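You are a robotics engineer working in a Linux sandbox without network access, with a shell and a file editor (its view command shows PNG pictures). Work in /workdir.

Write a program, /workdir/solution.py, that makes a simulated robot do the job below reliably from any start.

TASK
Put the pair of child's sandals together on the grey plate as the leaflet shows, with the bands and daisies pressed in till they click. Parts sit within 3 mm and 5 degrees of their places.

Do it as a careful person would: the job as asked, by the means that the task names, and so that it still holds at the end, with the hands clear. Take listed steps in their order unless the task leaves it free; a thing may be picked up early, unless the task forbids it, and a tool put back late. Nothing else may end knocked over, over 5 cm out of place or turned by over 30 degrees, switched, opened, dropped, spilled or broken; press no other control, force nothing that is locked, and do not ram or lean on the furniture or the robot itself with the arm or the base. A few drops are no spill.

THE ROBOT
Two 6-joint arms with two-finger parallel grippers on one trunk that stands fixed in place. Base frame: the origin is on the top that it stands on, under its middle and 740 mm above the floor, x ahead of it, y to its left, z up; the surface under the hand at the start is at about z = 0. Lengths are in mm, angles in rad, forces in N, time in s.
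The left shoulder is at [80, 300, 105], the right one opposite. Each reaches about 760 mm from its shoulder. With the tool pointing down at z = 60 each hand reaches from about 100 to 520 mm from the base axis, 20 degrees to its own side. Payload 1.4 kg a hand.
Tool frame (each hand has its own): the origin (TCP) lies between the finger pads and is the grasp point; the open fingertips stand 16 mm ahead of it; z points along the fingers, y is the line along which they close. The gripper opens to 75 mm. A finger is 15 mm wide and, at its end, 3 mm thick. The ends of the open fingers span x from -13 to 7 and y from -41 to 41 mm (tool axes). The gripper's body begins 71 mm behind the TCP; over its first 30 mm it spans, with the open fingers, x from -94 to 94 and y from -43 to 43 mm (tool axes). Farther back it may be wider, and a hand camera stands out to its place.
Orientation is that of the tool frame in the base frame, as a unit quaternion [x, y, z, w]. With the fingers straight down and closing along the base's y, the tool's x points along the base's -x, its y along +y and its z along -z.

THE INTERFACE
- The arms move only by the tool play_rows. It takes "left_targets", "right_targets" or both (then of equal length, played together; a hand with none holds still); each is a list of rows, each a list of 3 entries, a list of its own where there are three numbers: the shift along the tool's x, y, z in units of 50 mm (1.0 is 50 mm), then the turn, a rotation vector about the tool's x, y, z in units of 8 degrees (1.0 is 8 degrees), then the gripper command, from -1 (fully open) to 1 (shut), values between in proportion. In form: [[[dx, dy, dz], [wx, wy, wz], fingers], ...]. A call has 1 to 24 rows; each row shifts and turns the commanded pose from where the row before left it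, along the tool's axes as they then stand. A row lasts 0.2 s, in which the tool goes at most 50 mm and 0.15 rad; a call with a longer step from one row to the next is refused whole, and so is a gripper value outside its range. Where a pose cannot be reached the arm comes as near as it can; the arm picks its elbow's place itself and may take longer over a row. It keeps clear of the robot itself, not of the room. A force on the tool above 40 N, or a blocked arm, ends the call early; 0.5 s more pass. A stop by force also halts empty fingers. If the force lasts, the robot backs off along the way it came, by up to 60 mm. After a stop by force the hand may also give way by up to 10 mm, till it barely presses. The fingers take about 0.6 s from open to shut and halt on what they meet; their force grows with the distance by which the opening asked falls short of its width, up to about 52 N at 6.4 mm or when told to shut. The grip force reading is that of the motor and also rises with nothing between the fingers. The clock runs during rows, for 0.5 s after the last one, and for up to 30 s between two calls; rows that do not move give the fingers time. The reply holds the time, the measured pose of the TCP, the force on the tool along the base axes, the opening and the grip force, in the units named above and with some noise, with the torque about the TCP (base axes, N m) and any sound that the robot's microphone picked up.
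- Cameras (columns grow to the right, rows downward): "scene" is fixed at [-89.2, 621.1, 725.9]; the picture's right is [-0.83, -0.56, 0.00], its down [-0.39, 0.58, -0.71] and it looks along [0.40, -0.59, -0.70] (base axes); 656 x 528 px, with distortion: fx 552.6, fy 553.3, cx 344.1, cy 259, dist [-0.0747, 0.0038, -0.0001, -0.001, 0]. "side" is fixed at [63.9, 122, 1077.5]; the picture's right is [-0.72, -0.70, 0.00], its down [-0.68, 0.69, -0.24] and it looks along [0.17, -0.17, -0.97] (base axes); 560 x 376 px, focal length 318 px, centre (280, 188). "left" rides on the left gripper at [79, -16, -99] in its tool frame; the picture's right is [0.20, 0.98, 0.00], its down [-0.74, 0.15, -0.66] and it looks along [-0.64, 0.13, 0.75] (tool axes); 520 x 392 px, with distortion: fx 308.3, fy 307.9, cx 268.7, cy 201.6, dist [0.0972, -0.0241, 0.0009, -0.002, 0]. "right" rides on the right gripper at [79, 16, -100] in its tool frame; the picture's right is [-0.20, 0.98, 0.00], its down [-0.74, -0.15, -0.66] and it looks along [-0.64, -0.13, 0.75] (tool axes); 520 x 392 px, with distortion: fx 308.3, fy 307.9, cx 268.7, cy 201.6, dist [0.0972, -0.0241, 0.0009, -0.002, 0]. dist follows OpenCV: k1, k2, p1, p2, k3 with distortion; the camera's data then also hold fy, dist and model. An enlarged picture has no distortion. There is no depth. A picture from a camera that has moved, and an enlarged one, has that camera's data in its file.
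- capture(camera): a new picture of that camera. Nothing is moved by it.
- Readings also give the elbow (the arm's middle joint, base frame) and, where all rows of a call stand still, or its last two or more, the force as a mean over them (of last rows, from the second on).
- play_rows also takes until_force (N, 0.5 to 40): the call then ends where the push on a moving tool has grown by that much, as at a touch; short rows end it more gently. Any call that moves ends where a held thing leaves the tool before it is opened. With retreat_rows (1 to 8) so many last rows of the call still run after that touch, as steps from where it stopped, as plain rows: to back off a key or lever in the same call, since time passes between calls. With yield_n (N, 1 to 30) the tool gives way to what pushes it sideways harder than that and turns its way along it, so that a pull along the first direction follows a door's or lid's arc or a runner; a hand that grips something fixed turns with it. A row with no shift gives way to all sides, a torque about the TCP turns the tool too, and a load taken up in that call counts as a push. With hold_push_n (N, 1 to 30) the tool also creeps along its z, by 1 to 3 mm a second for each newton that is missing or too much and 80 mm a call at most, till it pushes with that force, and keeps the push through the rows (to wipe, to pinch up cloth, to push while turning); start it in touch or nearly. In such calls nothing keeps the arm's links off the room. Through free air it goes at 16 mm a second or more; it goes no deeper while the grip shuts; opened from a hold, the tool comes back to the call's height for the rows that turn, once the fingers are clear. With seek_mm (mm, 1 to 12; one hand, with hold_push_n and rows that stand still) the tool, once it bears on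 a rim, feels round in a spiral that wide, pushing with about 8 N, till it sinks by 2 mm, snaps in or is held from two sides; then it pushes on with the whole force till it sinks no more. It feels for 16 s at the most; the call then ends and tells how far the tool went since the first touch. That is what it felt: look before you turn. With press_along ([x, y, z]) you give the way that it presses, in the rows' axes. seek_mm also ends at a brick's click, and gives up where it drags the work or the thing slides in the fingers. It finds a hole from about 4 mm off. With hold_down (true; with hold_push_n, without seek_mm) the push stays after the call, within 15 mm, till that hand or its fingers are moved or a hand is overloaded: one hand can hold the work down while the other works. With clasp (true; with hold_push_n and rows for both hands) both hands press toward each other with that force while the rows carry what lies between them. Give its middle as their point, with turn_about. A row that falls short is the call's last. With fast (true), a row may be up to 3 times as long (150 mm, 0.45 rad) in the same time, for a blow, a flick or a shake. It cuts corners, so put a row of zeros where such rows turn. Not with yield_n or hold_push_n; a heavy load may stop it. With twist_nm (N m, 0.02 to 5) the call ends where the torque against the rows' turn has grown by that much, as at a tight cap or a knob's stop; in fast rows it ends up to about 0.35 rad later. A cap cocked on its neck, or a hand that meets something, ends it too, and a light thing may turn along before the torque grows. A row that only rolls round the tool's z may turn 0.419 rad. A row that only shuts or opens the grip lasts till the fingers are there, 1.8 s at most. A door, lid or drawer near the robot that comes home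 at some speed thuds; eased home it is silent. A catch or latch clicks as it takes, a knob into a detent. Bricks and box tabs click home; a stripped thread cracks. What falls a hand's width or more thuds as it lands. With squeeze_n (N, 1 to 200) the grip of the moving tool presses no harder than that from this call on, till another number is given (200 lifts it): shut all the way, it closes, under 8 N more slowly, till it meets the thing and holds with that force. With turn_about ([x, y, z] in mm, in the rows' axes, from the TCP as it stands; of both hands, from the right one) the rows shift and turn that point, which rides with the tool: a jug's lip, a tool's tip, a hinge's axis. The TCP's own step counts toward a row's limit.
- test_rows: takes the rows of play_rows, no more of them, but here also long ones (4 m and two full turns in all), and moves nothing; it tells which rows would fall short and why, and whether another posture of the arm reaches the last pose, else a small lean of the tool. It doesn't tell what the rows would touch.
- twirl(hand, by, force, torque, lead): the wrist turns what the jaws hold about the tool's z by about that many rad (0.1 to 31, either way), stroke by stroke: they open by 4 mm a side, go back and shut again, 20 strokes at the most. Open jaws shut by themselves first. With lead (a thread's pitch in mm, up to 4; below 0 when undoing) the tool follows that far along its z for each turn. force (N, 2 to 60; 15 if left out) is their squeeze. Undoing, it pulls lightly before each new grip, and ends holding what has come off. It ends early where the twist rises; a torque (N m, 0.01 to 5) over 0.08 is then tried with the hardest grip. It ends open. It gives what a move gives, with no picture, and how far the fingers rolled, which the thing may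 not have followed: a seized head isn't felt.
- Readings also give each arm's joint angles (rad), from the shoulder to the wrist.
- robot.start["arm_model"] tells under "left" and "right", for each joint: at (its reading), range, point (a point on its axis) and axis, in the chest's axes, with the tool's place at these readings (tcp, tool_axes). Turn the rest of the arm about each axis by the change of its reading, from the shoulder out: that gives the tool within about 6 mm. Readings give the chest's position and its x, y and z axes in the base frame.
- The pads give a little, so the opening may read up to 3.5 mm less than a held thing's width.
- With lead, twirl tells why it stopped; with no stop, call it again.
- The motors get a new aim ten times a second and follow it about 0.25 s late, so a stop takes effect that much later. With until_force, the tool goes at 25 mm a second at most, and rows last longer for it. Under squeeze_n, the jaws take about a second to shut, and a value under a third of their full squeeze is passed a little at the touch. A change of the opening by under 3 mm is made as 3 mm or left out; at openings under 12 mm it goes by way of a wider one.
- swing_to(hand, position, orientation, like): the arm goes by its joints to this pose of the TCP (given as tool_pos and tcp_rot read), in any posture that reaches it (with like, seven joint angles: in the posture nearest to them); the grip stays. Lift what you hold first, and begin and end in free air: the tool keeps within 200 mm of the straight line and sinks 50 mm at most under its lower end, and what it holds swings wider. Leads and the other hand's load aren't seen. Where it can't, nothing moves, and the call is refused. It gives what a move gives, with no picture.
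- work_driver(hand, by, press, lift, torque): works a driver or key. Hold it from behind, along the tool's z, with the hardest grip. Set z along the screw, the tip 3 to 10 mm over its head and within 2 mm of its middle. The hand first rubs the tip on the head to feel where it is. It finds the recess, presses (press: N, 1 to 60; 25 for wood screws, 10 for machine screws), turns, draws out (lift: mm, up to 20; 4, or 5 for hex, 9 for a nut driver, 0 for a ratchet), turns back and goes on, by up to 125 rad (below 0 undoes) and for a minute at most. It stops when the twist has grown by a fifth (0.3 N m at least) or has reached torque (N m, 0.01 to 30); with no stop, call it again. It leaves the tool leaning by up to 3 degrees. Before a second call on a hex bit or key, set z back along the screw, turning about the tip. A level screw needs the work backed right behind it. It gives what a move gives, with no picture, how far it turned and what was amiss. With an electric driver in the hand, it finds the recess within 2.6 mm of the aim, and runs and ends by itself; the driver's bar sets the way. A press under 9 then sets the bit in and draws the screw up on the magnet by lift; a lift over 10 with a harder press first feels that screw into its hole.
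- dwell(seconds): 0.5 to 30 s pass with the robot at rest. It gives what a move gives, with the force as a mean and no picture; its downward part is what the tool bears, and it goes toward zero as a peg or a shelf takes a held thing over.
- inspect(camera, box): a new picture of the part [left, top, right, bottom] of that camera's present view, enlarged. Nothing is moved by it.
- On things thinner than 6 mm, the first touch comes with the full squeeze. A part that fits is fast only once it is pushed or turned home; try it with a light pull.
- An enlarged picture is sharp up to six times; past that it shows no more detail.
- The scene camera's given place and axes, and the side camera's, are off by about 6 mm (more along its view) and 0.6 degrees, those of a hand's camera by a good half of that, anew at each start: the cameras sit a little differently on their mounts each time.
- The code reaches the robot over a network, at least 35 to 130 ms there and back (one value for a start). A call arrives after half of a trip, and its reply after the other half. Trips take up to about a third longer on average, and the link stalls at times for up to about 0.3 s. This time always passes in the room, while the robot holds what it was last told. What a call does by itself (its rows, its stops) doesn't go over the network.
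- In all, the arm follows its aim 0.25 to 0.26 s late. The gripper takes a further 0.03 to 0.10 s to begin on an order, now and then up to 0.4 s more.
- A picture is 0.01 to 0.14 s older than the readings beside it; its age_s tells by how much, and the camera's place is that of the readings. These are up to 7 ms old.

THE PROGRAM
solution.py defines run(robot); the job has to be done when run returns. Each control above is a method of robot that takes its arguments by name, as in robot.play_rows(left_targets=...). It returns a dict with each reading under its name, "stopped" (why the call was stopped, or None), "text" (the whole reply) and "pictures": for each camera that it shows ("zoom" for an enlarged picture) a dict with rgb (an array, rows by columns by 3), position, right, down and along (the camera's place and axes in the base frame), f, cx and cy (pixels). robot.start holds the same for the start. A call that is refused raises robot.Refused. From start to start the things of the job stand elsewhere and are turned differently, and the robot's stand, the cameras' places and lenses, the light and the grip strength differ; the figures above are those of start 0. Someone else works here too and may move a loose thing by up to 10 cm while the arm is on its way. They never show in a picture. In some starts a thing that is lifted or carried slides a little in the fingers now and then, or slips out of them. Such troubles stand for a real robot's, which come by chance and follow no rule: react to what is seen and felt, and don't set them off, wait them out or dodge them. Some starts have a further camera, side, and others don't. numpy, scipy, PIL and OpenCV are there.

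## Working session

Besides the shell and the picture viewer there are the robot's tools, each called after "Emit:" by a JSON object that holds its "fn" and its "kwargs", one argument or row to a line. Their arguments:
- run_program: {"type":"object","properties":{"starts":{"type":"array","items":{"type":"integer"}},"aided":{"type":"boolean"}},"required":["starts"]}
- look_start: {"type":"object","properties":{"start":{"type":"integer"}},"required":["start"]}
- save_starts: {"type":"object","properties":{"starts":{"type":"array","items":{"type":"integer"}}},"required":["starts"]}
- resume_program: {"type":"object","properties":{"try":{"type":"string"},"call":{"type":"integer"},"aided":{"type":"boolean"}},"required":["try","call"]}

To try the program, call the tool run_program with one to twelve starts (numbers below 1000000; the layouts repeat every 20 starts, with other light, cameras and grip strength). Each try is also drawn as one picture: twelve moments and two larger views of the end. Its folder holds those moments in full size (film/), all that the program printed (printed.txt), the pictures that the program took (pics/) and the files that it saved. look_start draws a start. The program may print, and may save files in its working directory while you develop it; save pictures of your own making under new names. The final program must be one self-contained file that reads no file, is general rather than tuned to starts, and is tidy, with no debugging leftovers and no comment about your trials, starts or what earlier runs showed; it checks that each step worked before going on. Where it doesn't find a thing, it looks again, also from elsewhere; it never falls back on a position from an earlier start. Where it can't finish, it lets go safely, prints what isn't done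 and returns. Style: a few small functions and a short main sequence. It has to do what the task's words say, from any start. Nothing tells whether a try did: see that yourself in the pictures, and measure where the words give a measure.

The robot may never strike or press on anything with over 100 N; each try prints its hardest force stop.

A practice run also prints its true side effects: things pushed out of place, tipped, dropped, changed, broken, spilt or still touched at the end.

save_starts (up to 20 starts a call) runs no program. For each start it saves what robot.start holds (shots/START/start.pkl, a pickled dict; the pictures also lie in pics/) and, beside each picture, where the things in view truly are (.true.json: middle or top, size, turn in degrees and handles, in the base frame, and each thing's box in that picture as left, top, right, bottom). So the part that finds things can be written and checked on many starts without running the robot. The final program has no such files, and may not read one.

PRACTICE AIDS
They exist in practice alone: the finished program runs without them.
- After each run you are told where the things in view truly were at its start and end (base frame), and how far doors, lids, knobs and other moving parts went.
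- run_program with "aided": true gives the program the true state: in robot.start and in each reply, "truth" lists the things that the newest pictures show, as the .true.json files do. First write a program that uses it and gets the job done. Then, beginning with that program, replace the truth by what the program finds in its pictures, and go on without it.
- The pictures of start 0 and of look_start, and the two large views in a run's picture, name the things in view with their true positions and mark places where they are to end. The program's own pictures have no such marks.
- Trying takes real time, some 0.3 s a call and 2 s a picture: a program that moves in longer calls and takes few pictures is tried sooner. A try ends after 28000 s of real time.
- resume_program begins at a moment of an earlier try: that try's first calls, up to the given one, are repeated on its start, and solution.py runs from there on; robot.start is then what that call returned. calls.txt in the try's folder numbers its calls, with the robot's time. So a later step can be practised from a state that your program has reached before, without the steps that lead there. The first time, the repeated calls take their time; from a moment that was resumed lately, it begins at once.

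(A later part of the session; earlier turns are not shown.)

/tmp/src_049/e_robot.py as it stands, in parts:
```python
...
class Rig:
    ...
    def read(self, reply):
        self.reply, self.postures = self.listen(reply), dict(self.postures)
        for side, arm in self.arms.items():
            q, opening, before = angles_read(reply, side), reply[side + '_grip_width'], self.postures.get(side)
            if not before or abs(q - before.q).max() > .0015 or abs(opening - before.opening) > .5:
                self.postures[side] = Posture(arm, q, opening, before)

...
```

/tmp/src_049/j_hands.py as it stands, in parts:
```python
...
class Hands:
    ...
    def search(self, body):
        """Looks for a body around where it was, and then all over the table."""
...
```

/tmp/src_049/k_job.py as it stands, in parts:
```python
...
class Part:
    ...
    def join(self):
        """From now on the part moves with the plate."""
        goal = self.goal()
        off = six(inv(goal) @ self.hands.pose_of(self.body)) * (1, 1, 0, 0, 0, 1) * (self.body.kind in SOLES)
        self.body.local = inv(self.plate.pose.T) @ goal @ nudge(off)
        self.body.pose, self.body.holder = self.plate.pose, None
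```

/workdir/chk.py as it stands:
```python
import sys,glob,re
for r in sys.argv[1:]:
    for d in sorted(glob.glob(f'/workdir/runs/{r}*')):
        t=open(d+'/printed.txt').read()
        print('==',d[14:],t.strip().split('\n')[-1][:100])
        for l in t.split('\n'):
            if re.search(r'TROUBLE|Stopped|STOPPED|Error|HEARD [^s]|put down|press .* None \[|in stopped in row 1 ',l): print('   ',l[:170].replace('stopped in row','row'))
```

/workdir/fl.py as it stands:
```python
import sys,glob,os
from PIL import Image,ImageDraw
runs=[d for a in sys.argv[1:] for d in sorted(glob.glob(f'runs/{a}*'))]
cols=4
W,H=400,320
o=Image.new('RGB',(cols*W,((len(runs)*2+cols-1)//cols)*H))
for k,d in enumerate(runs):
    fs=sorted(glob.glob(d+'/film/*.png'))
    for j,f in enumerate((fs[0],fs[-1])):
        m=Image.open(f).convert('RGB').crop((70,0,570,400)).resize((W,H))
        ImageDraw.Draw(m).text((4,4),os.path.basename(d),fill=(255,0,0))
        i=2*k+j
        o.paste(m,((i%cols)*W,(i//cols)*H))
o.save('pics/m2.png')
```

```bash
cd /workdir; python chk.py 050; python fl.py 050
```

```text
== 050_start74 clicks 8 troubles 0 errors 0 heard []
== 050_start76 clicks 8 troubles 0 errors 0 heard []
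== 050_start77 clicks 8 troubles 0 errors 0 heard []
== 050_start78 clicks 8 troubles 0 errors 0 heard []
== 050_start79 clicks 8 troubles 0 errors 0 heard []
== 050_start83 clicks 8 troubles 0 errors 0 heard []
== 050_start85 clicks 8 troubles 1 errors 0 heard []
    [748] TROUBLE it is not where it should be None
== 050_start86 clicks 8 troubles 2 errors 0 heard []
    [105] TROUBLE row 4 (left hand): the held thing left the tool; the commanded pose is now the measured one None
    [798] in row 1  None
    [848] TROUBLE it is not where it should be None
== 050_start87 clicks 8 troubles 2 errors 0 heard []
    [378] TROUBLE it is not where it should be None
    [401] TROUBLE it is not where it should be None
== 050_start89 clicks 8 troubles 0 errors 0 heard []
    [882] put down [ 381.  308.   14.  -18.   41. -167.]
== 050_start91 clicks 8 troubles 0 errors 0 heard []
== 050_start95 clicks 8 troubles 5 errors 0 heard []
    [230] put down [ 303.  -28.    9.   -0.    0. -101.]
    [1062] TROUBLE it is not where it should be None
    [1093] TROUBLE it is not where it should be None
    [1124] TROUBLE it is not where it should be None
    [1156] TROUBLE it is not where it should be None
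    [1205] TROUBLE it is not where it should be None
```

View /workdir/pics/m2.png

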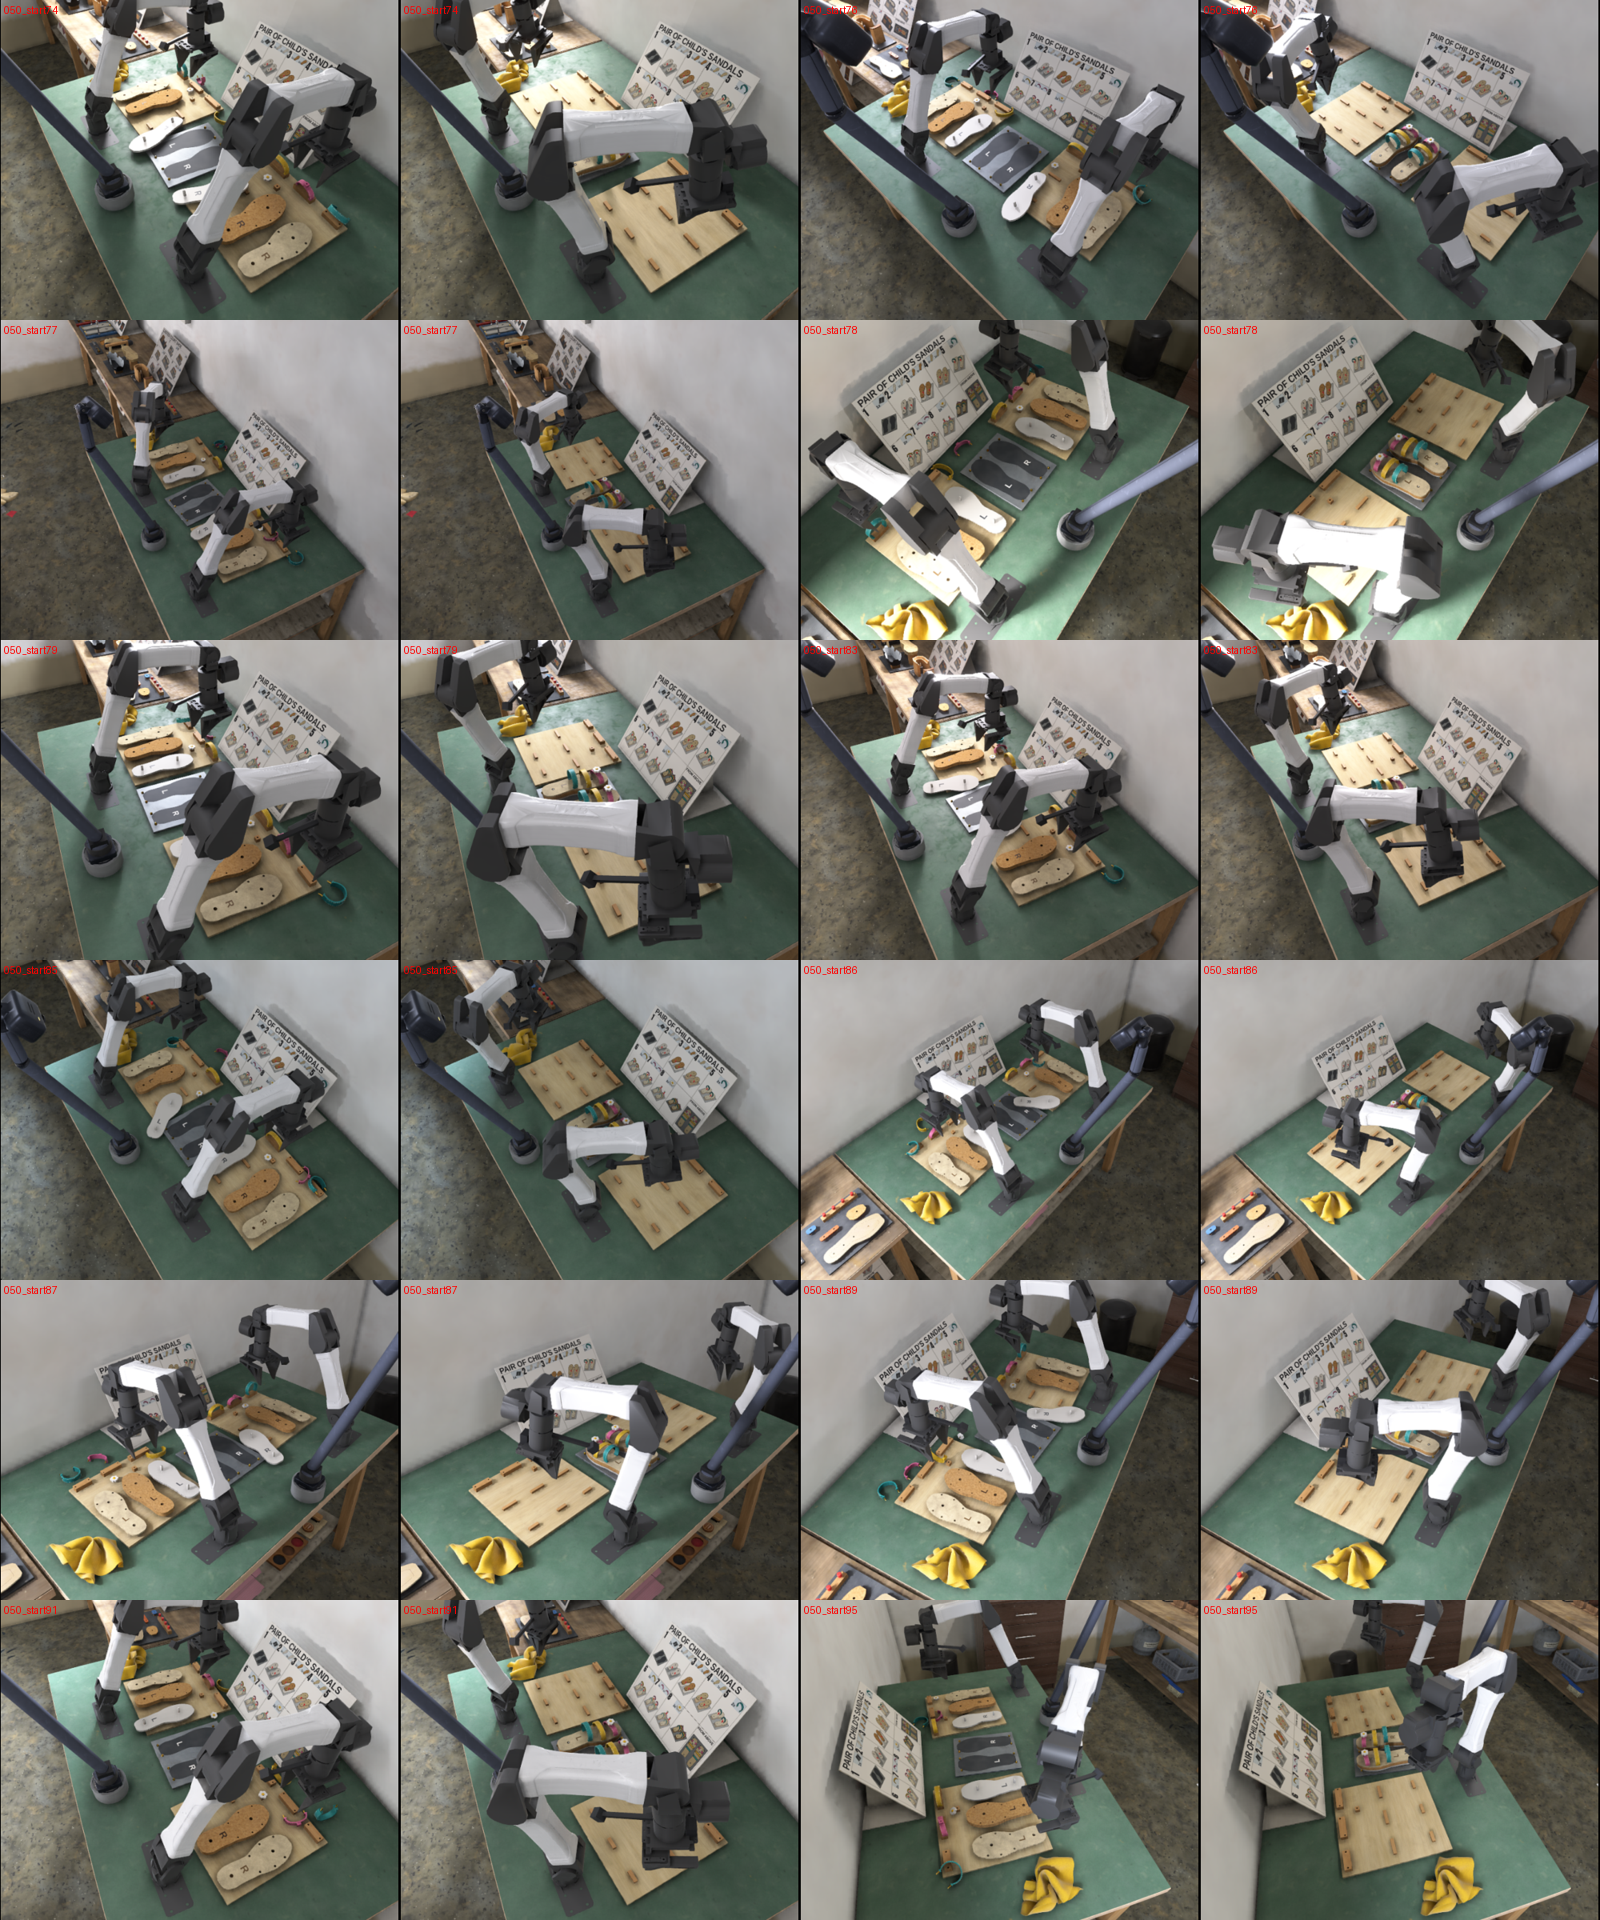

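```bash
cd /workdir; sed -n 1,42p runs/050_start95/printed.txt | cut -c1-200; echo ...; awk '/checkpoint.*daisy/{p=1} p' runs/050_start95/printed.txt | grep -v "way \|miss" | head -60 | cut -c1-190
```

```text
[88] calibrated [('footbed', [0.96, 882.0]), ('cork', [1.0, 720.0]), ('footbed', [0.97, 1836.0]), ('cork', [1.0, 1024.0]), ('plate', [0.93, 3449.0])]
== checkpoint 87 (0, 'tread', 'left') t=96
[88] pick tread left left [-34.    3.2   0.7] 55.7 tilt 0.0 at [326. 302.  16.  -0.   0.  -0.] skew [0. 0. 0.] cost 0.17
[94]  refine 1 tread 0.97/103 [-1.1, 0.9, -0.2, -0.1, 0.2, 0.3]
[97]  refine 2 tread 0.97/105 [0.5, -0.7, 0.2, 0.1, -0.2, -0.2]
[99] closed in [ 1.33  0.27 -0.97 -0.08  0.15  0.28] None
[101] grip left width 51.5 for 55.7 force 7.3
[104]  refine 3 tread 0.94/64 [-1.7, -0.6, 0.9, 0.3, -0.3, -0.8]
[110]  refine 4 tread 0.96/217 [-0.2, -0.1, -0.1, -0.2, 0.5, 0.1] | plate 0.96/209 [-0.4, 0.1, -0.0, -0.0, -0.1, 0.1]
[110]    miss [-0.1  2.1 30.8 -0.   0.8 -0.4] 2.9
[114]  refine 5 tread 0.96/204 [-0.1, -0.0, 0.2, -0.1, 0.1, 0.0] | plate 0.95/178 [-0.5, -0.2, -0.3, 0.0, -0.1, -0.0]
[114]    miss [ 0.4 -0.9 17.3  0.   0.2 -0.1] 1.1
[118]  refine 6 tread 0.94/200 [-0.0, -0.4, 0.2, -0.2, 0.0, -0.1] | plate 0.95/192 [-0.0, 0.0, -0.0, -0.0, 0.1, 0.1]
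[118]    miss [-0.6 -0.6 12.  -0.1  0.1 -0.1] 1.1
[121] in stopped in row 3  None
[121]    miss [-1.6 -0.4 -0.2 -0.   0.3 -0.2] 1.9
[123]  refine 7 tread 0.97/196 [0.0, 0.2, 0.1, 0.0, -0.1, 0.1] | plate 0.95/186 [0.2, -0.7, 0.0, -0.1, 0.1, -0.1]
[123]    miss [-2.   0.4  0.1  0.2  0.2 -0. ] 2.0
[128]  refine 8 tread 0.98/261 [-0.4, 0.6, 1.0, 0.3, -0.1, 0.3] | plate 0.97/176 [-0.3, 0.9, 0.6, 0.0, 0.1, 0.1]
[128]    miss [-2.   0.1  0.4  0.5  0.   0.1] 2.1
== checkpoint 126 (1, 'tread', 'right') t=162
[128] pick tread right left [-34.   -3.2   0.7] 55.7 tilt 8.0 at [306. -70.  16.   0.   0.   2.] skew [0. 0. 0.] cost 0.17
[134]  refine 9 tread 0.98/127 [-0.2, -0.2, -0.5, 0.2, 0.0, 0.1]
[137]  refine 10 tread 0.98/128 [-0.4, -0.6, 0.2, -0.1, -0.2, -0.2]
[139] closed in [-1.36 -0.25 -0.52 -0.04  0.12  0.11] None
[141] grip left width 50.6 for 55.7 force 10.4
[144]  refine 11 tread 0.96/83 [1.2, 0.5, 2.4, 0.2, 0.1, 0.7]
[150]  refine 12 tread 0.84/216 [-0.1, -0.4, -0.3, 0.1, 0.3, -0.1] | plate 0.90/186 [0.2, -0.8, -0.2, 0.1, 0.0, -0.2] | tread 0.88/105 
[150]    miss [-2.4  2.4 30.7  0.5  0.7  0.9] 4.8
[154]  refine 13 tread 0.88/223 [0.3, 0.2, 0.5, -0.2, 0.0, 0.2] | plate 0.91/178 [-0.8, -0.3, -0.7, -0.1, 0.0, -0.1] | tread 0.82/99 
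[154]    miss [-0.4 -0.1 18.  -0.3  0.   0.4] 1.0
[158]  refine 14 tread 0.93/234 [-0.3, 0.0, -0.2, -0.2, 0.2, 0.1] | plate 0.91/183 [0.3, 0.2, 0.1, 0.0, -0.0, 0.2] | tread 0.82/93 
[158]    miss [-0.7 -0.5 10.9 -0.3  0.1 -0.3] 1.3
[161] in stopped in row 3  None
[161]    miss [-2.6  1.2  2.2  0.2  0.6  0.1] 3.0
[163]  refine 15 tread 0.94/220 [0.0, 0.1, 0.0, 0.2, 0.0, 0.1] | plate 0.89/150 [0.1, 0.5, 0.2, -0.0, 0.0, 0.1] | tread 0.81/88 
[163]    miss [-2.7  0.9  2.1  0.4  0.6  0.1] 2.9
[167]  refine 16 tread 0.88/218 [-0.2, -0.2, -0.7, 0.2, 0.2, -0.1] | plate 0.89/180 [-0.2, -0.5, 0.6, 0.1, -0.0, -0.1] | tread 0.81/98 
[167]    miss [-4.2  0.4 16.3  0.7  1.  -0.2] 4.4
[171]  refine 17 tread 0.92/225 [-0.9, -0.8, 0.3, -0.2, 0.1, -0.1] | plate 0.90/182 [-0.0, 0.6, -0.7, -0.1, 0.0, 0.0] | tread 0.81/92 
[171]    miss [-0.2 -2.7 14.2 -0.2  0.1 -0.2] 3.0
[174] in stopped in row 3  None
...
== checkpoint 1017 (12, 'daisy', 'left') t=1117
[1018] pick daisy left left [0. 0. 3.] 23.0 tilt 5.0 at [465. 358.  16. -13.  40. -31.] skew [0. 0. 0.] cost 0.0
[1023]  refine 169 daisy 0.68/80 [0.7, 1.2, -0.5, -6.6, -0.2, 4.2]
[1026]  refine 170 daisy 0.63/77 [-0.0, 0.1, -0.8, -0.4, 0.0, 0.1]
[1028]   closing [-3.63 -0.56 -0.28 -0.07  0.49  0.02]
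[1030] closed in [ 0.36  0.11 -0.17 -0.   -0.13  0.02] None
[1032] grip left width 22.9 for 23.0 force 30.9
[1035]  refine 171 daisy 0.67/58 [2.8, 0.3, -1.4, -1.8, -1.0, 0.0]
[1042]  refine 172 daisy 0.83/31 [-2.3, -1.6, 0.7, -0.1, 0.1, -0.1] | footbed 0.56/2 [1.3, 0.3, -0.3, -0.1, 0.0, -0.3] | instep 0.67/9  | middle 0.79/30  | toe 0.94/133 
[1046]  refine 173 daisy 0.87/36 [-1.0, -1.0, 0.2, 1.6, -1.2, 0.3] | footbed 0.77/7 [-0.1, 1.4, -0.5, -0.2, -0.0, 0.2] | instep 0.67/3  | middle 0.83/45  | toe 0.95/152 
[1050]  refine 174 daisy 0.88/35 [0.3, 0.1, -0.2, 0.2, 0.0, 0.2] | footbed 0.77/7 [-0.2, 0.0, -0.1, -0.1, -0.1, -0.1] | instep 0.75/6  | middle 0.76/41  | toe 0.91/125 
[1060] in None None
[1062]  refine 175 daisy 0.28/8 [0.3, -0.2, 0.3, -0.0, -0.2, 0.0] | footbed 0.53/5 [0.2, -1.1, 0.0, 0.0, 0.4, 0.6] | instep 0.50/0  | middle 0.75/48  | toe 0.92/97 
[1062] TROUBLE it is not where it should be None
[1072]  refine 176 daisy 0.86/16 [-0.1, 0.3, -0.0, -1.3, -4.1, -1.1]
[1080]  refine 177 daisy 0.93/37 [-0.7, -1.3, -0.1, 0.7, 2.8, 0.7] | footbed 0.50/0 [1.7, -1.0, 0.2, 0.0, -0.1, -0.0] | instep 0.80/9  | middle 0.81/40  | toe 0.93/134 
[1084]  refine 178 daisy 0.87/36 [-0.2, 0.4, -0.3, -0.1, 0.5, -0.0] | footbed 0.77/7 [0.1, -0.4, 0.4, 0.1, -0.3, -0.0] | instep 0.50/0  | middle 0.81/51  | toe 0.97/177 
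[1088]  refine 179 daisy 0.81/31 [0.2, 0.1, 0.1, 0.9, 0.3, 0.2] | footbed 0.69/6 [-0.1, 0.2, -0.2, 0.0, -0.0, -0.1] | instep 0.50/0  | middle 0.75/46  | toe 0.94/147 
[1091] in stopped in row 3  None
[1093]  refine 180 daisy 0.34/11 [-0.1, -0.1, -0.0, 0.1, 0.7, -0.3] | footbed 0.54/4 [0.3, 0.7, -0.3, 0.0, 0.2, 0.2] | instep 0.50/0  | middle 0.81/67  | toe 0.95/118 
[1093] TROUBLE it is not where it should be None
[1103]  refine 181 daisy 0.85/14 [-0.3, 0.1, -0.0, -1.1, -3.7, -0.6]
[1111]  refine 182 daisy 0.84/24 [0.0, -0.2, -0.3, 0.1, 0.2, 0.0] | footbed 0.77/7 [1.1, 0.8, 0.0, 0.0, -0.1, -0.1] | instep 0.50/0  | middle 0.73/21  | toe 0.93/137 
[1115]  refine 183 daisy 0.88/35 [0.4, 0.0, 0.1, 0.3, 2.7, 0.0] | footbed 0.75/6 [-0.8, -0.5, -0.4, -0.1, -0.1, -0.2] | instep 0.50/0  | middle 0.80/44  | toe 0.96/167 
[1119]  refine 184 daisy 0.86/34 [-0.6, -0.1, -0.1, 1.1, 0.1, -0.3] | footbed 0.67/5 [0.0, -0.7, 0.5, 0.0, -0.1, -0.2] | instep 0.50/0  | middle 0.79/49  | toe 0.94/127 
[1122] in stopped in row 3  None
[1124]  refine 185 daisy 0.36/14 [0.4, -0.7, -0.2, -1.2, 1.0, 0.1] | footbed 0.64/6 [0.4, 0.8, -0.1, 0.0, 0.2, 0.7] | instep 0.50/0  | middle 0.76/52  | toe 0.96/110 
[1124] TROUBLE it is not where it should be None
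[1134]  refine 186 daisy 0.84/13 [-0.1, -0.2, -0.1, 2.1, -1.6, -0.5]
[1142]  refine 187 daisy 0.82/39 [-0.6, -0.3, 0.1, -1.8, 1.2, -0.1] | footbed 0.50/0 [-0.4, -0.3, -0.3, -0.2, -0.0, -0.3] | instep 0.73/5  | middle 0.83/36  | toe 0.96/147 
[1146]  refine 188 daisy 0.81/36 [-0.1, 0.5, -0.1, -0.6, 0.8, 0.3] | footbed 0.70/4 [-0.0, -1.3, -0.1, 0.0, -0.1, -0.0] | instep 0.50/0  | middle 0.79/34  | toe 0.98/168 
[1150]  refine 189 daisy 0.73/33 [-0.9, -0.4, -0.2, 0.3, 1.1, -0.5] | footbed 0.70/4 [0.2, 0.4, 0.4, 0.1, -0.1, 0.0] | instep 0.50/0  | middle 0.76/38  | toe 0.96/158 
[1154] in None None
[1156]  refine 190 daisy 0.45/18 [0.2, -0.7, 0.1, -1.1, 0.1, 0.7] | footbed 0.50/4 [0.5, 0.4, -0.3, 0.1, 0.4, 0.4] | instep 0.50/0  | middle 0.79/62  | toe 0.94/123 
[1156] TROUBLE it is not where it should be None
[1166]  refine 191 daisy 0.85/14 [-0.2, 0.1, 0.0, -0.0, -2.9, -0.6]
[1174]  refine 192 daisy 0.83/31 [-0.5, -1.6, 0.2, 0.4, 1.1, 0.2] | footbed 0.75/6 [-0.8, -2.2, 0.6, 0.2, -0.1, 0.6] | instep 0.50/0  | middle 0.66/60  | toe 0.97/149 
[1178]  refine 193 daisy 0.91/36 [0.5, 0.9, -0.5, -0.4, 0.8, 0.8] | footbed 0.81/10 [0.8, -0.8, 0.3, -0.0, -0.1, -0.1] | instep 0.50/0  | middle 0.75/85  | toe 0.97/192 
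[1182]  refine 194 daisy 0.87/31 [0.2, -0.0, 0.2, 0.7, 0.8, 0.7] | footbed 0.83/12 [-0.4, 0.3, 0.2, -0.1, 0.0, 0.0] | instep 0.50/0  | middle 0.72/83  | toe 0.96/159 
[1187] in stopped in row 3  None
[1189]  refine 195 daisy 0.73/21 [-0.7, -1.8, 1.1, 2.6, -2.1, 0.5] | footbed 0.79/12 [-0.2, 0.3, -0.2, -0.0, 0.0, -0.3] | instep 0.50/0  | middle 0.70/84  | toe 0.95/132 
[1193]  refine 196 daisy 0.88/34 [-0.2, -0.4, -1.0, -2.8, 1.5, 0.2] | footbed 0.79/8 [-0.1, -0.3, 0.1, -0.0, -0.0, 0.1] | instep 0.50/0  | middle 0.71/75  | toe 0.98/184 
[1197]  refine 197 daisy 0.92/31 [-0.2, -0.4, -0.1, 0.1, 0.5, -0.4] | footbed 0.82/11 [0.0, -0.4, 0.0, 0.0, 0.0, -0.1] | instep 0.50/0  | middle 0.72/88  | toe 0.98/160 
[1203] in None None
[1205]  refine 198 daisy 0.26/6 [0.2, -0.7, 0.5, -0.2, -0.1, -0.0] | footbed 0.74/11 [0.8, 0.6, -0.3, -0.2, 0.1, 0.4] | instep 0.50/0  | middle 0.71/96  | toe 0.95/122 
[1205] TROUBLE it is not where it should be None
[1215]  refine 199 daisy 0.68/14 [0.9, 0.6, -0.4, 0.7, -2.8, 2.1]
[1223]  refine 200 daisy 0.92/31 [-0.0, -0.1, 0.2, -1.2, 2.5, 0.0] | footbed 0.69/6 [0.9, -0.1, 0.1, 0.0, 0.1, 0.0] | instep 0.50/0  | middle 0.87/38  | toe 0.95/163 
[1227]  refine 201 daisy 0.85/37 [-0.1, 0.8, -0.6, 0.2, 0.5, -1.4] | footbed 0.62/2 [-0.0, 0.7, -0.3, -0.1, -0.3, -0.2] | instep 0.50/0  | middle 0.89/60  | toe 0.95/179 
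[1231]  refine 202 daisy 0.82/29 [0.0, -0.1, 0.1, 0.1, 0.3, -0.2] | footbed 0.64/6 [-0.4, 0.1, -0.1, 0.1, 0.0, 0.1] | instep 0.50/0  | middle 0.87/68  | toe 0.95/164 
[1234] in stopped in row 3  None
[1236]  refine 203 daisy 0.47/17 [-0.6, -0.3, -0.4, -0.1, 0.5, -0.3] | footbed 0.50/4 [0.8, 0.5, 0.4, 0.0, 0.1, 0.2] | instep 0.50/0  | middle 0.80/70  | toe 0.90/127 
[1241]  refine 204 daisy 0.88/150 [-2.0, -1.8, -0.1, 0.3, 0.7, -0.6] | footbed 0.55/3 [-0.8, -0.7, -0.0, 0.0, -0.2, -0.1] | instep 0.50/0  | middle 0.83/102  | toe 0.96/136 
[1248]  refine 205 daisy 0.97/123 [1.1, 1.0, 0.0, -0.9, 0.5, -0.0] | footbed 0.55/21 [0.8, 0.4, 0.3, 0.1, 0.2, 0.2] | instep 0.50/0  | middle 0.93/81  | toe 0.93/37 
[1251]  refine 206 daisy 0.93/115 [0.3, 0.5, 0.5, -0.3, -0.0, -0.1] | footbed 0.56/21 [0.4, 0.4, 0.4, 0.1, -0.0, 0.2] | instep 0.50/0  | middle 0.92/80  | toe 0.93/35 
[1253] over [-0.17 -0.17  1.58 -0.1  -0.17 -0.05] [-0.4, 0.5, 2.5]
[1254] HEARD snap
[1254] press left [ 0.31 -0.21  1.  ] 0.0 20 stopped in row 14 snap [-1.37  0.33 -1.93 -0.49 -1.2  -0.04] [-4.9, 1.0, 3.1]
[1257]  refine 207 daisy 0.97/125 [-0.4, 0.3, -0.8, 0.4, 0.0, 0.0] | footbed 0.59/24 [-0.8, -0.2, -0.3, 0.1, 0.1, -0.1] | instep 0.50/0  | middle 0.96/85  | toe 0.93/37 
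== checkpoint 1256 (13, 'daisy', 'right') t=1396
```

```bash
cd /workdir; sed -n 43,150p runs/050_start95/printed.txt | cut -c1-175
```

```text
[174]    miss [-1.2  1.   2.5 -0.  -0.   0.1] 1.7
[176]  refine 18 tread 0.94/230 [-0.3, -0.4, -0.4, 0.7, 0.9, -0.2] | plate 0.91/178 [0.2, 0.2, -0.2, -0.0, 0.2, 0.1] | tread 0.75/85 
[176]    miss [-1.6  0.3  2.2  0.6  0.7 -0.1] 1.8
[180]  refine 19 tread 0.89/224 [-0.3, -0.1, -0.6, 0.0, 0.2, -0.1] | plate 0.91/181 [-0.2, -0.6, 0.4, 0.0, -0.1, -0.2] | tread 0.82/100 
[180]    miss [ 0.1  0.7 16.3  0.5  0.9 -0.1] 0.9
[184]  refine 20 tread 0.93/235 [-0.1, 0.3, -0.2, -0.1, 0.2, 0.1] | plate 0.91/183 [-0.3, -0.1, 0.1, -0.0, -0.1, 0.0] | tread 0.80/91 
[184]    miss [ 0.8  0.  10.8 -0.1  0.4 -0.1] 0.8
[187] in stopped in row 3  None
[187]    miss [-0.4  2.1  1.7 -0.   0.1  0.1] 2.3
[189]  refine 21 tread 0.94/230 [0.0, -0.2, 0.4, 0.1, -0.0, 0.0] | plate 0.81/162 [-0.0, 0.6, -0.6, 0.0, 0.1, 0.1] | tread 0.74/87 
[189]    miss [-0.4  1.2  2.7  0.   0.  -0. ] 1.3
[193]  refine 22 tread 0.86/219 [-0.3, -0.4, -0.5, 0.0, 0.1, -0.1] | plate 0.90/185 [0.2, -0.3, 0.5, 0.0, -0.1, -0.1] | tread 0.81/104 
[193]    miss [-1.7  2.6 18.4  0.2  0.3 -0. ] 3.2
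[197]  refine 23 tread 0.94/238 [0.1, 0.0, 0.3, -0.4, 0.1, 0.2] | plate 0.89/177 [-0.4, -0.4, -0.4, -0.1, -0.0, 0.0] | tread 0.75/87 
[197]    miss [ 0.4  0.7 11.1 -0.2  0.3  0.1] 1.1
[200] in stopped in row 3  None
[200]    miss [-1.7  1.9  2.7  0.1 -0.1  0.1] 2.7
[202]  refine 24 tread 0.94/237 [0.3, 0.2, -0.3, 1.2, 0.9, 0.1] | plate 0.90/185 [-0.1, 0.1, 0.1, -0.0, 0.1, 0.0] | tread 0.71/83 
[202]    miss [-1.4  2.2  2.3  1.2  0.8  0.1] 2.8
[206]  refine 25 tread 0.88/227 [-0.2, 0.2, -0.8, -0.0, 0.2, -0.2] | plate 0.89/181 [0.1, -0.3, 0.7, 0.1, -0.1, -0.1] | tread 0.80/100 
[206]    miss [-2.8  2.1 16.1  1.2  1.2 -0.2] 3.7
[210]  refine 26 tread 0.92/235 [0.1, 0.3, -0.1, 0.0, 0.0, 0.0] | plate 0.89/174 [-0.0, -0.2, -0.3, -0.1, 0.0, -0.0] | tread 0.78/90 
[210]    miss [-1.1  0.4 11.6  0.2  0.2  0. ] 1.3
[213] in stopped in row 3  None
[213]    miss [-2.4  1.5  2.4  0.   0.2 -0.1] 3.0
[215]  refine 27 tread 0.95/238 [-0.4, -0.4, 0.3, -0.0, 0.2, -0.0] | plate 0.84/163 [0.3, 1.0, -0.3, 0.1, 0.1, 0.1] | tread 0.71/86 
[215]    miss [-3.   0.1  3.  -0.1  0.3 -0.2] 3.2
[219]  refine 28 tread 0.87/227 [-0.1, -0.2, -0.5, 0.1, 0.1, -0.1] | plate 0.89/178 [0.1, -0.4, 0.2, 0.0, -0.1, -0.1] | tread 0.79/98 
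[219]    miss [-3.8  1.  16.7 -0.   0.6 -0.2] 4.1
[223]  refine 29 tread 0.91/236 [-0.6, -0.8, 0.4, -0.3, 0.1, -0.1] | plate 0.87/173 [-0.1, 0.3, -0.3, -0.0, -0.0, 0.1] | tread 0.79/94 
[223]    miss [-1.2  0.5 12.6  0.   0.3 -0.1] 1.4
[226] in stopped in row 3  None
[226]    miss [-1.3 -0.8  2.7  0.2  0.4 -0.3] 1.8
[228]  refine 30 tread 0.93/235 [0.4, 0.2, 0.3, 0.1, -0.0, 0.1] | plate 0.86/139 [-0.4, -0.2, -0.1, -0.0, 0.1, -0.0] | tread 0.68/80 
[228]    miss [-0.5 -0.4  3.   0.3  0.3 -0.1] 0.8
[230] put down [ 303.  -28.    9.   -0.    0. -101.]
[234] way left 2
[239] pick tread right left [-46.   -2.    0.7] 55.7 tilt 0.0 at [ 303.  -28.    7.    0.    0. -101.] skew [0. 0. 0.] cost 0.23
[243]  refine 31 tread 0.98/151 [0.9, 0.8, 1.1, -0.0, -0.2, -0.3]
[246]  refine 32 tread 0.98/145 [0.9, 0.8, -0.3, -0.1, 0.1, 0.2]
[248] closed in [ 0.51 -0.46  0.45 -0.21  0.09  0.16] None
[250] grip left width 51.4 for 55.7 force 8.0
[253]  refine 33 tread 0.96/62 [0.1, -1.1, 0.5, -0.4, -0.1, -0.2]
[259]  refine 34 tread 0.83/198 [-0.4, -0.6, -0.6, -0.0, 0.6, -0.1] | plate 0.90/196 [0.7, 0.4, 0.4, 0.0, -0.0, -0.1] | tread 0.90/78 
[259]    miss [-1.8 -0.3 30.1  0.5  1.  -0.8] 2.6
[263]  refine 35 tread 0.87/199 [-0.9, -0.4, -0.4, 0.0, 0.3, -0.1] | plate 0.91/193 [0.3, -0.2, 0.1, 0.0, -0.0, 0.0] | tread 0.85/101 
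[263]    miss [ 0.8 -0.  17.4 -0.3 -0.1 -0. ] 0.8
[267]  refine 36 tread 0.91/198 [0.4, -0.1, 0.3, -0.2, 0.0, 0.2] | plate 0.91/189 [-0.9, -0.0, -0.5, -0.0, 0.1, 0.0] | tread 0.84/98 
[267]    miss [ 1.1  0.5 12.2 -0.3 -0.2  0.2] 1.5
[271] in None None
[271]    miss [-2.6  0.9 -1.5  0.3  0.5  0.4] 3.2
[273]  refine 37 tread 0.93/183 [0.6, 0.2, 1.3, -0.2, -0.6, -0.0] | plate 0.89/125 [-0.0, -0.2, -0.6, -0.1, -0.0, 0.1] | tread 0.82/85 
[273]    miss [-2.1  1.4  0.4  0.2 -0.1  0.3] 3.0
[277]  refine 38 tread 0.88/197 [0.1, 0.0, -0.9, 0.0, 0.1, -0.0] | plate 0.89/183 [-0.1, -0.4, 1.2, 0.0, 0.0, -0.0] | tread 0.85/98 
[277]    miss [-1.8  0.9 16.  -0.2 -0.3  0.2] 2.3
[281]  refine 39 tread 0.92/196 [-0.4, -0.2, 0.1, -0.1, 0.1, 0.0] | plate 0.90/182 [0.5, 0.2, -0.5, 0.0, -0.0, 0.0] | tread 0.86/99 
[281]    miss [-0.2 -0.4 12.2 -0.3 -0.2  0.1] 0.6
[283]    miss [-1.6  0.7 10.6  0.   0.2 -0. ] 1.8
[285]    miss [-0.9 -0.7 10.5 -0.   0.1 -0.1] 1.3
[289] in None None
[289]    miss [-0.3  1.3 -1.   0.2  0.3  0.1] 1.6
[291]  refine 40 tread 0.94/187 [-0.7, -0.5, 0.8, 0.1, -0.4, -0.2] | plate 0.88/125 [-0.2, 0.7, -0.4, 0.1, -0.0, 0.1] | tread 0.85/90 
[291]    miss [-0.8  0.1  0.3  0.3 -0.  -0.1] 0.9
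[296]  refine 41 tread 0.95/317 [0.0, 0.0, 0.8, -0.1, 0.1, -0.5] | plate 0.92/153 [0.2, -0.0, 1.1, 0.1, 0.1, -0.1] | tread 0.73/132 
[296]    miss [-0.9  0.1  0.1  0.1 -0.  -0.5] 1.4
== checkpoint 294 (2, 'cork', 'left') t=306
[296] pick cork left left [-34.    3.2   3. ] 55.7 tilt 0.0 at [327. 402.  16.   0.   0.  -0.] skew [0. 0. 0.] cost 0.17
[302]  refine 42 cork 0.97/96 [-0.4, -0.1, 0.3, 0.2, -0.1, -0.1]
[305]  refine 43 cork 0.97/96 [-0.4, 0.0, -0.6, 0.1, 0.3, -0.1]
[307] closed in [ 2.33  0.94  0.12 -0.08 -0.24  0.23] None
[309] grip left width 56.2 for 55.7 force 12.6
[312]  refine 44 cork 0.81/80 [-0.5, 0.7, 1.1, 0.1, -0.1, 1.7]
[318]  refine 45 cork 0.90/160 [-0.2, -0.1, 0.2, -0.0, 0.2, 0.1] | plate 0.88/26 [0.5, -0.3, -0.0, 0.2, -0.2, -0.1] | tread 0.95/122  | tread 0.92/75 
[318]    miss [ 0.6  1.6 45.5 -0.3  0.1 -0.1] 1.8
[322]  refine 46 cork 0.98/176 [-0.3, 0.1, 0.0, -0.0, 0.1, 0.0] | plate 0.88/20 [0.4, -0.1, 0.1, -0.0, -0.1, 0.0] | tread 0.95/108  | tread 0.91/60 
[322]    miss [ 1.4  0.1 28.   0.2  0.1  0.1] 1.4
[326]  refine 47 cork 0.98/176 [-0.0, 0.4, -0.1, 0.1, 0.0, 0.1] | plate 0.88/19 [-0.1, -0.0, 0.0, -0.0, -0.0, -0.0] | tread 0.94/104  | tread 0.86/63 
[326]    miss [ 1.1 -0.  22.   0.1 -0.1  0.1] 1.1
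[328]    miss [ 1.1 -0.1 22.1  0.  -0.1 -0. ] 1.1
[332] in None None
[332]    miss [-0.3  0.4 13.  -0.  -0.1  0.2] 0.6
[334]  refine 48 cork 0.98/160 [-0.1, -0.2, 0.1, 0.1, 0.0, -0.1] | plate 0.90/25 [-0.3, -0.1, -0.2, 0.0, 0.0, -0.0] | tread 0.71/76  | tread 0.86/89 
[334]    miss [-0.2  0.3 13.4  0.  -0.1  0.1] 0.4
[335] in stopped in row 3  None
[335]    miss [-0.9 -0.5 -0.5  0.1 -0.2  0.1] 1.0
[337]  refine 49 cork 0.77/112 [0.5, 0.2, -0.3, -0.2, 0.1, 0.1] | plate 0.85/25 [-0.4, 0.1, -0.2, 0.0, -0.0, -0.1] | tread 0.57/10  | tread 0.83/121 
[337]    miss [-0.  -0.2 -0.6 -0.1 -0.1  0.2] 0.5
[342]  refine 50 cork 0.71/160 [0.2, 0.0, 0.9, -0.0, 0.2, 0.1] | plate 0.92/42 [0.5, 0.1, 0.6, -0.0, 0.1, 0.1] | tread 0.54/10  | tread 0.96/94 
[342]    miss [-0.2 -0.3 -0.3 -0.1  0.   0.3] 0.7
== checkpoint 340 (3, 'cork', 'right') t=352
[342] pick cork right right [-34.   -3.2   3. ] 55.7 tilt 8.0 at [ 309. -169.   16.   -0.    0.    2.] skew [0. 0. 0.] cost 0.17
[348]  refine 51 cork 0.97/112 [-0.4, -1.3, -0.4, -0.2, -0.0, -0.3]
[351]  refine 52 cork 0.97/96 [-0.2, 0.2, -0.3, -0.1, 0.1, -0.0]
[353] closed in [ 0.35 -0.12  0.2  -0.26 -0.27 -0.01] None
[355] grip right width 56.8 for 55.7 force 13.4
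[358]  refine 53 cork 0.96/64 [0.1, 0.9, 1.0, 0.0, 0.2, 0.4]
[365]  refine 54 cork 0.98/144 [-1.5, 0.6, 0.4, 0.4, 0.2, 0.1] | cork 0.81/80 [0.1, 1.0, -0.5, 0.0, 0.1, -0.0] | plate 0.88/19  | tread 0.80/9 
[365]    miss [-4.4  2.5 46.3  1.1  0.3  0.8] 5.5
[369]  refine 55 cork 0.98/128 [-0.5, 0.2, 0.1, -0.0, 0.1, 0.1] | cork 0.78/64 [0.1, -0.0, -0.1, 0.0, 0.0, -0.1] | plate 0.86/15  | tread 0.79/8 
[369]    miss [-0.9 -0.2 29.8 -0.2  0.1  0.1] 1.0
[373]  refine 56 cork 0.98/128 [-0.0, 0.3, 0.2, 0.1, -0.1, 0.0] | cork 0.78/64 [-0.0, -0.2, -0.1, 0.0, -0.0, 0.1] | plate 0.87/17  | tread 0.75/6 
[373]    miss [ 0.4  0.2 21.3  0.  -0.  -0.1] 0.5
[375]    miss [ 1.  -0.6 21.4 -0.1  0.  -0.1] 1.2
[377]    miss [ 1.  -0.7 23.4 -0.1  0.  -0.1] 1.3
[381] in None None
[381]    miss [-0.4  0.4 11.5  0.2 -0.   0.1] 0.6
[383]  refine 57 cork 0.98/128 [0.9, -1.0, 0.4, -0.7, -1.0, -0.4] | cork 0.78/64 [0.3, 0.3, 0.3, -0.1, -0.1, -0.0] | plate 0.86/22  | tread 0.58/12 
[383]    miss [ 0.4 -0.8 11.5 -0.2 -1.  -0.3] 1.1
```

```bash
cd /workdir; python - <<'E'
import re,glob
for d in sorted(glob.glob('runs/050*')):
    t=open(d+'/printed.txt').read().split('== checkpoint')
    out=[]
    for b in t[1:3]:
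        m=re.findall(r'miss (\[.*\] \S+)',b)
        out.append(re.search(r"'tread', '(\w+)'",b).group(1)[0]+' '+m[-1]+' n=%d'%b.count('] in '))
    print(d[5:],' | '.join(out))
E
ls runs/050_start95/ | grep -v "^[rs][0-9]" | head -40; ls runs/050_start95/pics | tail -5
```

```text
050_start74 l [-1.1  0.7  0.7  0.5  0.   0. ] 1.4 n=1 | r [-0.6  0.2 -0.   0.4 -0.  -0.5] 1.3 n=1
050_start76 l [-1.2  1.2  0.6  0.4 -0.   0.5] 2.5 n=1 | r [-1.7  0.7  0.4 -0.1 -0.2 -0.1] 1.9 n=1
050_start77 l [-1.1  1.1  0.3  0.1  0.   0.5] 2.4 n=2 | r [-0.5  0.4 -0.3  0.2 -0.  -0.4] 1.2 n=1
050_start78 l [-0.5  1.1  0.5  0.2 -0.   0.2] 1.5 n=1 | r [-1.2 -0.6  0.2 -0.1 -0.1 -0.2] 1.5 n=1
050_start79 l [-1.6  0.7  0.4  0.3  0.1  0.4] 2.2 n=1 | r [-1.2  1.1  0.3 -0.2 -0.1 -0. ] 1.6 n=1
050_start83 l [-1.4  0.1  0.3  0.2  0.2  0.2] 1.6 n=1 | r [-1.  -1.2  0.6 -0.2  0.  -0.4] 2.3 n=2
050_start85 l [-1.2  0.4  0.4  0.5  0.   0.1] 1.4 n=1 | r [-1.3 -0.2  0.1 -0.  -0.1 -0.1] 1.3 n=1
050_start86 l [-0.7  1.4  0.3  0.   0.   0.3] 2.2 n=1 | r [-0.7  1.  -0.   0.1  0.  -0.1] 1.4 n=1
050_start87 l [-1.7 -0.6  0.4  0.6 -0.1 -0. ] 1.8 n=1 | r [-0.9  1.3  0.2  0.  -0.1  0. ] 1.7 n=1
050_start89 l [-1.   1.2  0.5  0.4  0.   0.4] 2.1 n=1 | r [-0.3  0.7  0.1 -0.1 -0.  -0.2] 1.1 n=1
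050_start91 l [-1.1  1.   0.3  0.3 -0.   0.5] 2.2 n=2 | r [ 0.9  1.1 -0.3  0.3 -0.  -0. ] 1.5 n=1
050_start95 l [-2.   0.1  0.4  0.5  0.   0.1] 2.1 n=1 | r [-0.9  0.1  0.1  0.1 -0.  -0.5] 1.4 n=8
calls.txt
cp1017.pkl
cp1256.pkl
cp126.pkl
cp294.pkl
cp340.pkl
cp390.pkl
cp431.pkl
cp492.pkl
cp586.pkl
cp674.pkl
cp780.pkl
cp847.pkl
cp87.pkl
cp906.pkl
film
film.png
pics
printed.txt
solution.py
t1062.pkl
t1093.pkl
t1124.pkl
t1156.pkl
t1205.pkl
988_zoom.png
991_zoom.json
991_zoom.png
992_zoom.json
992_zoom.png
```

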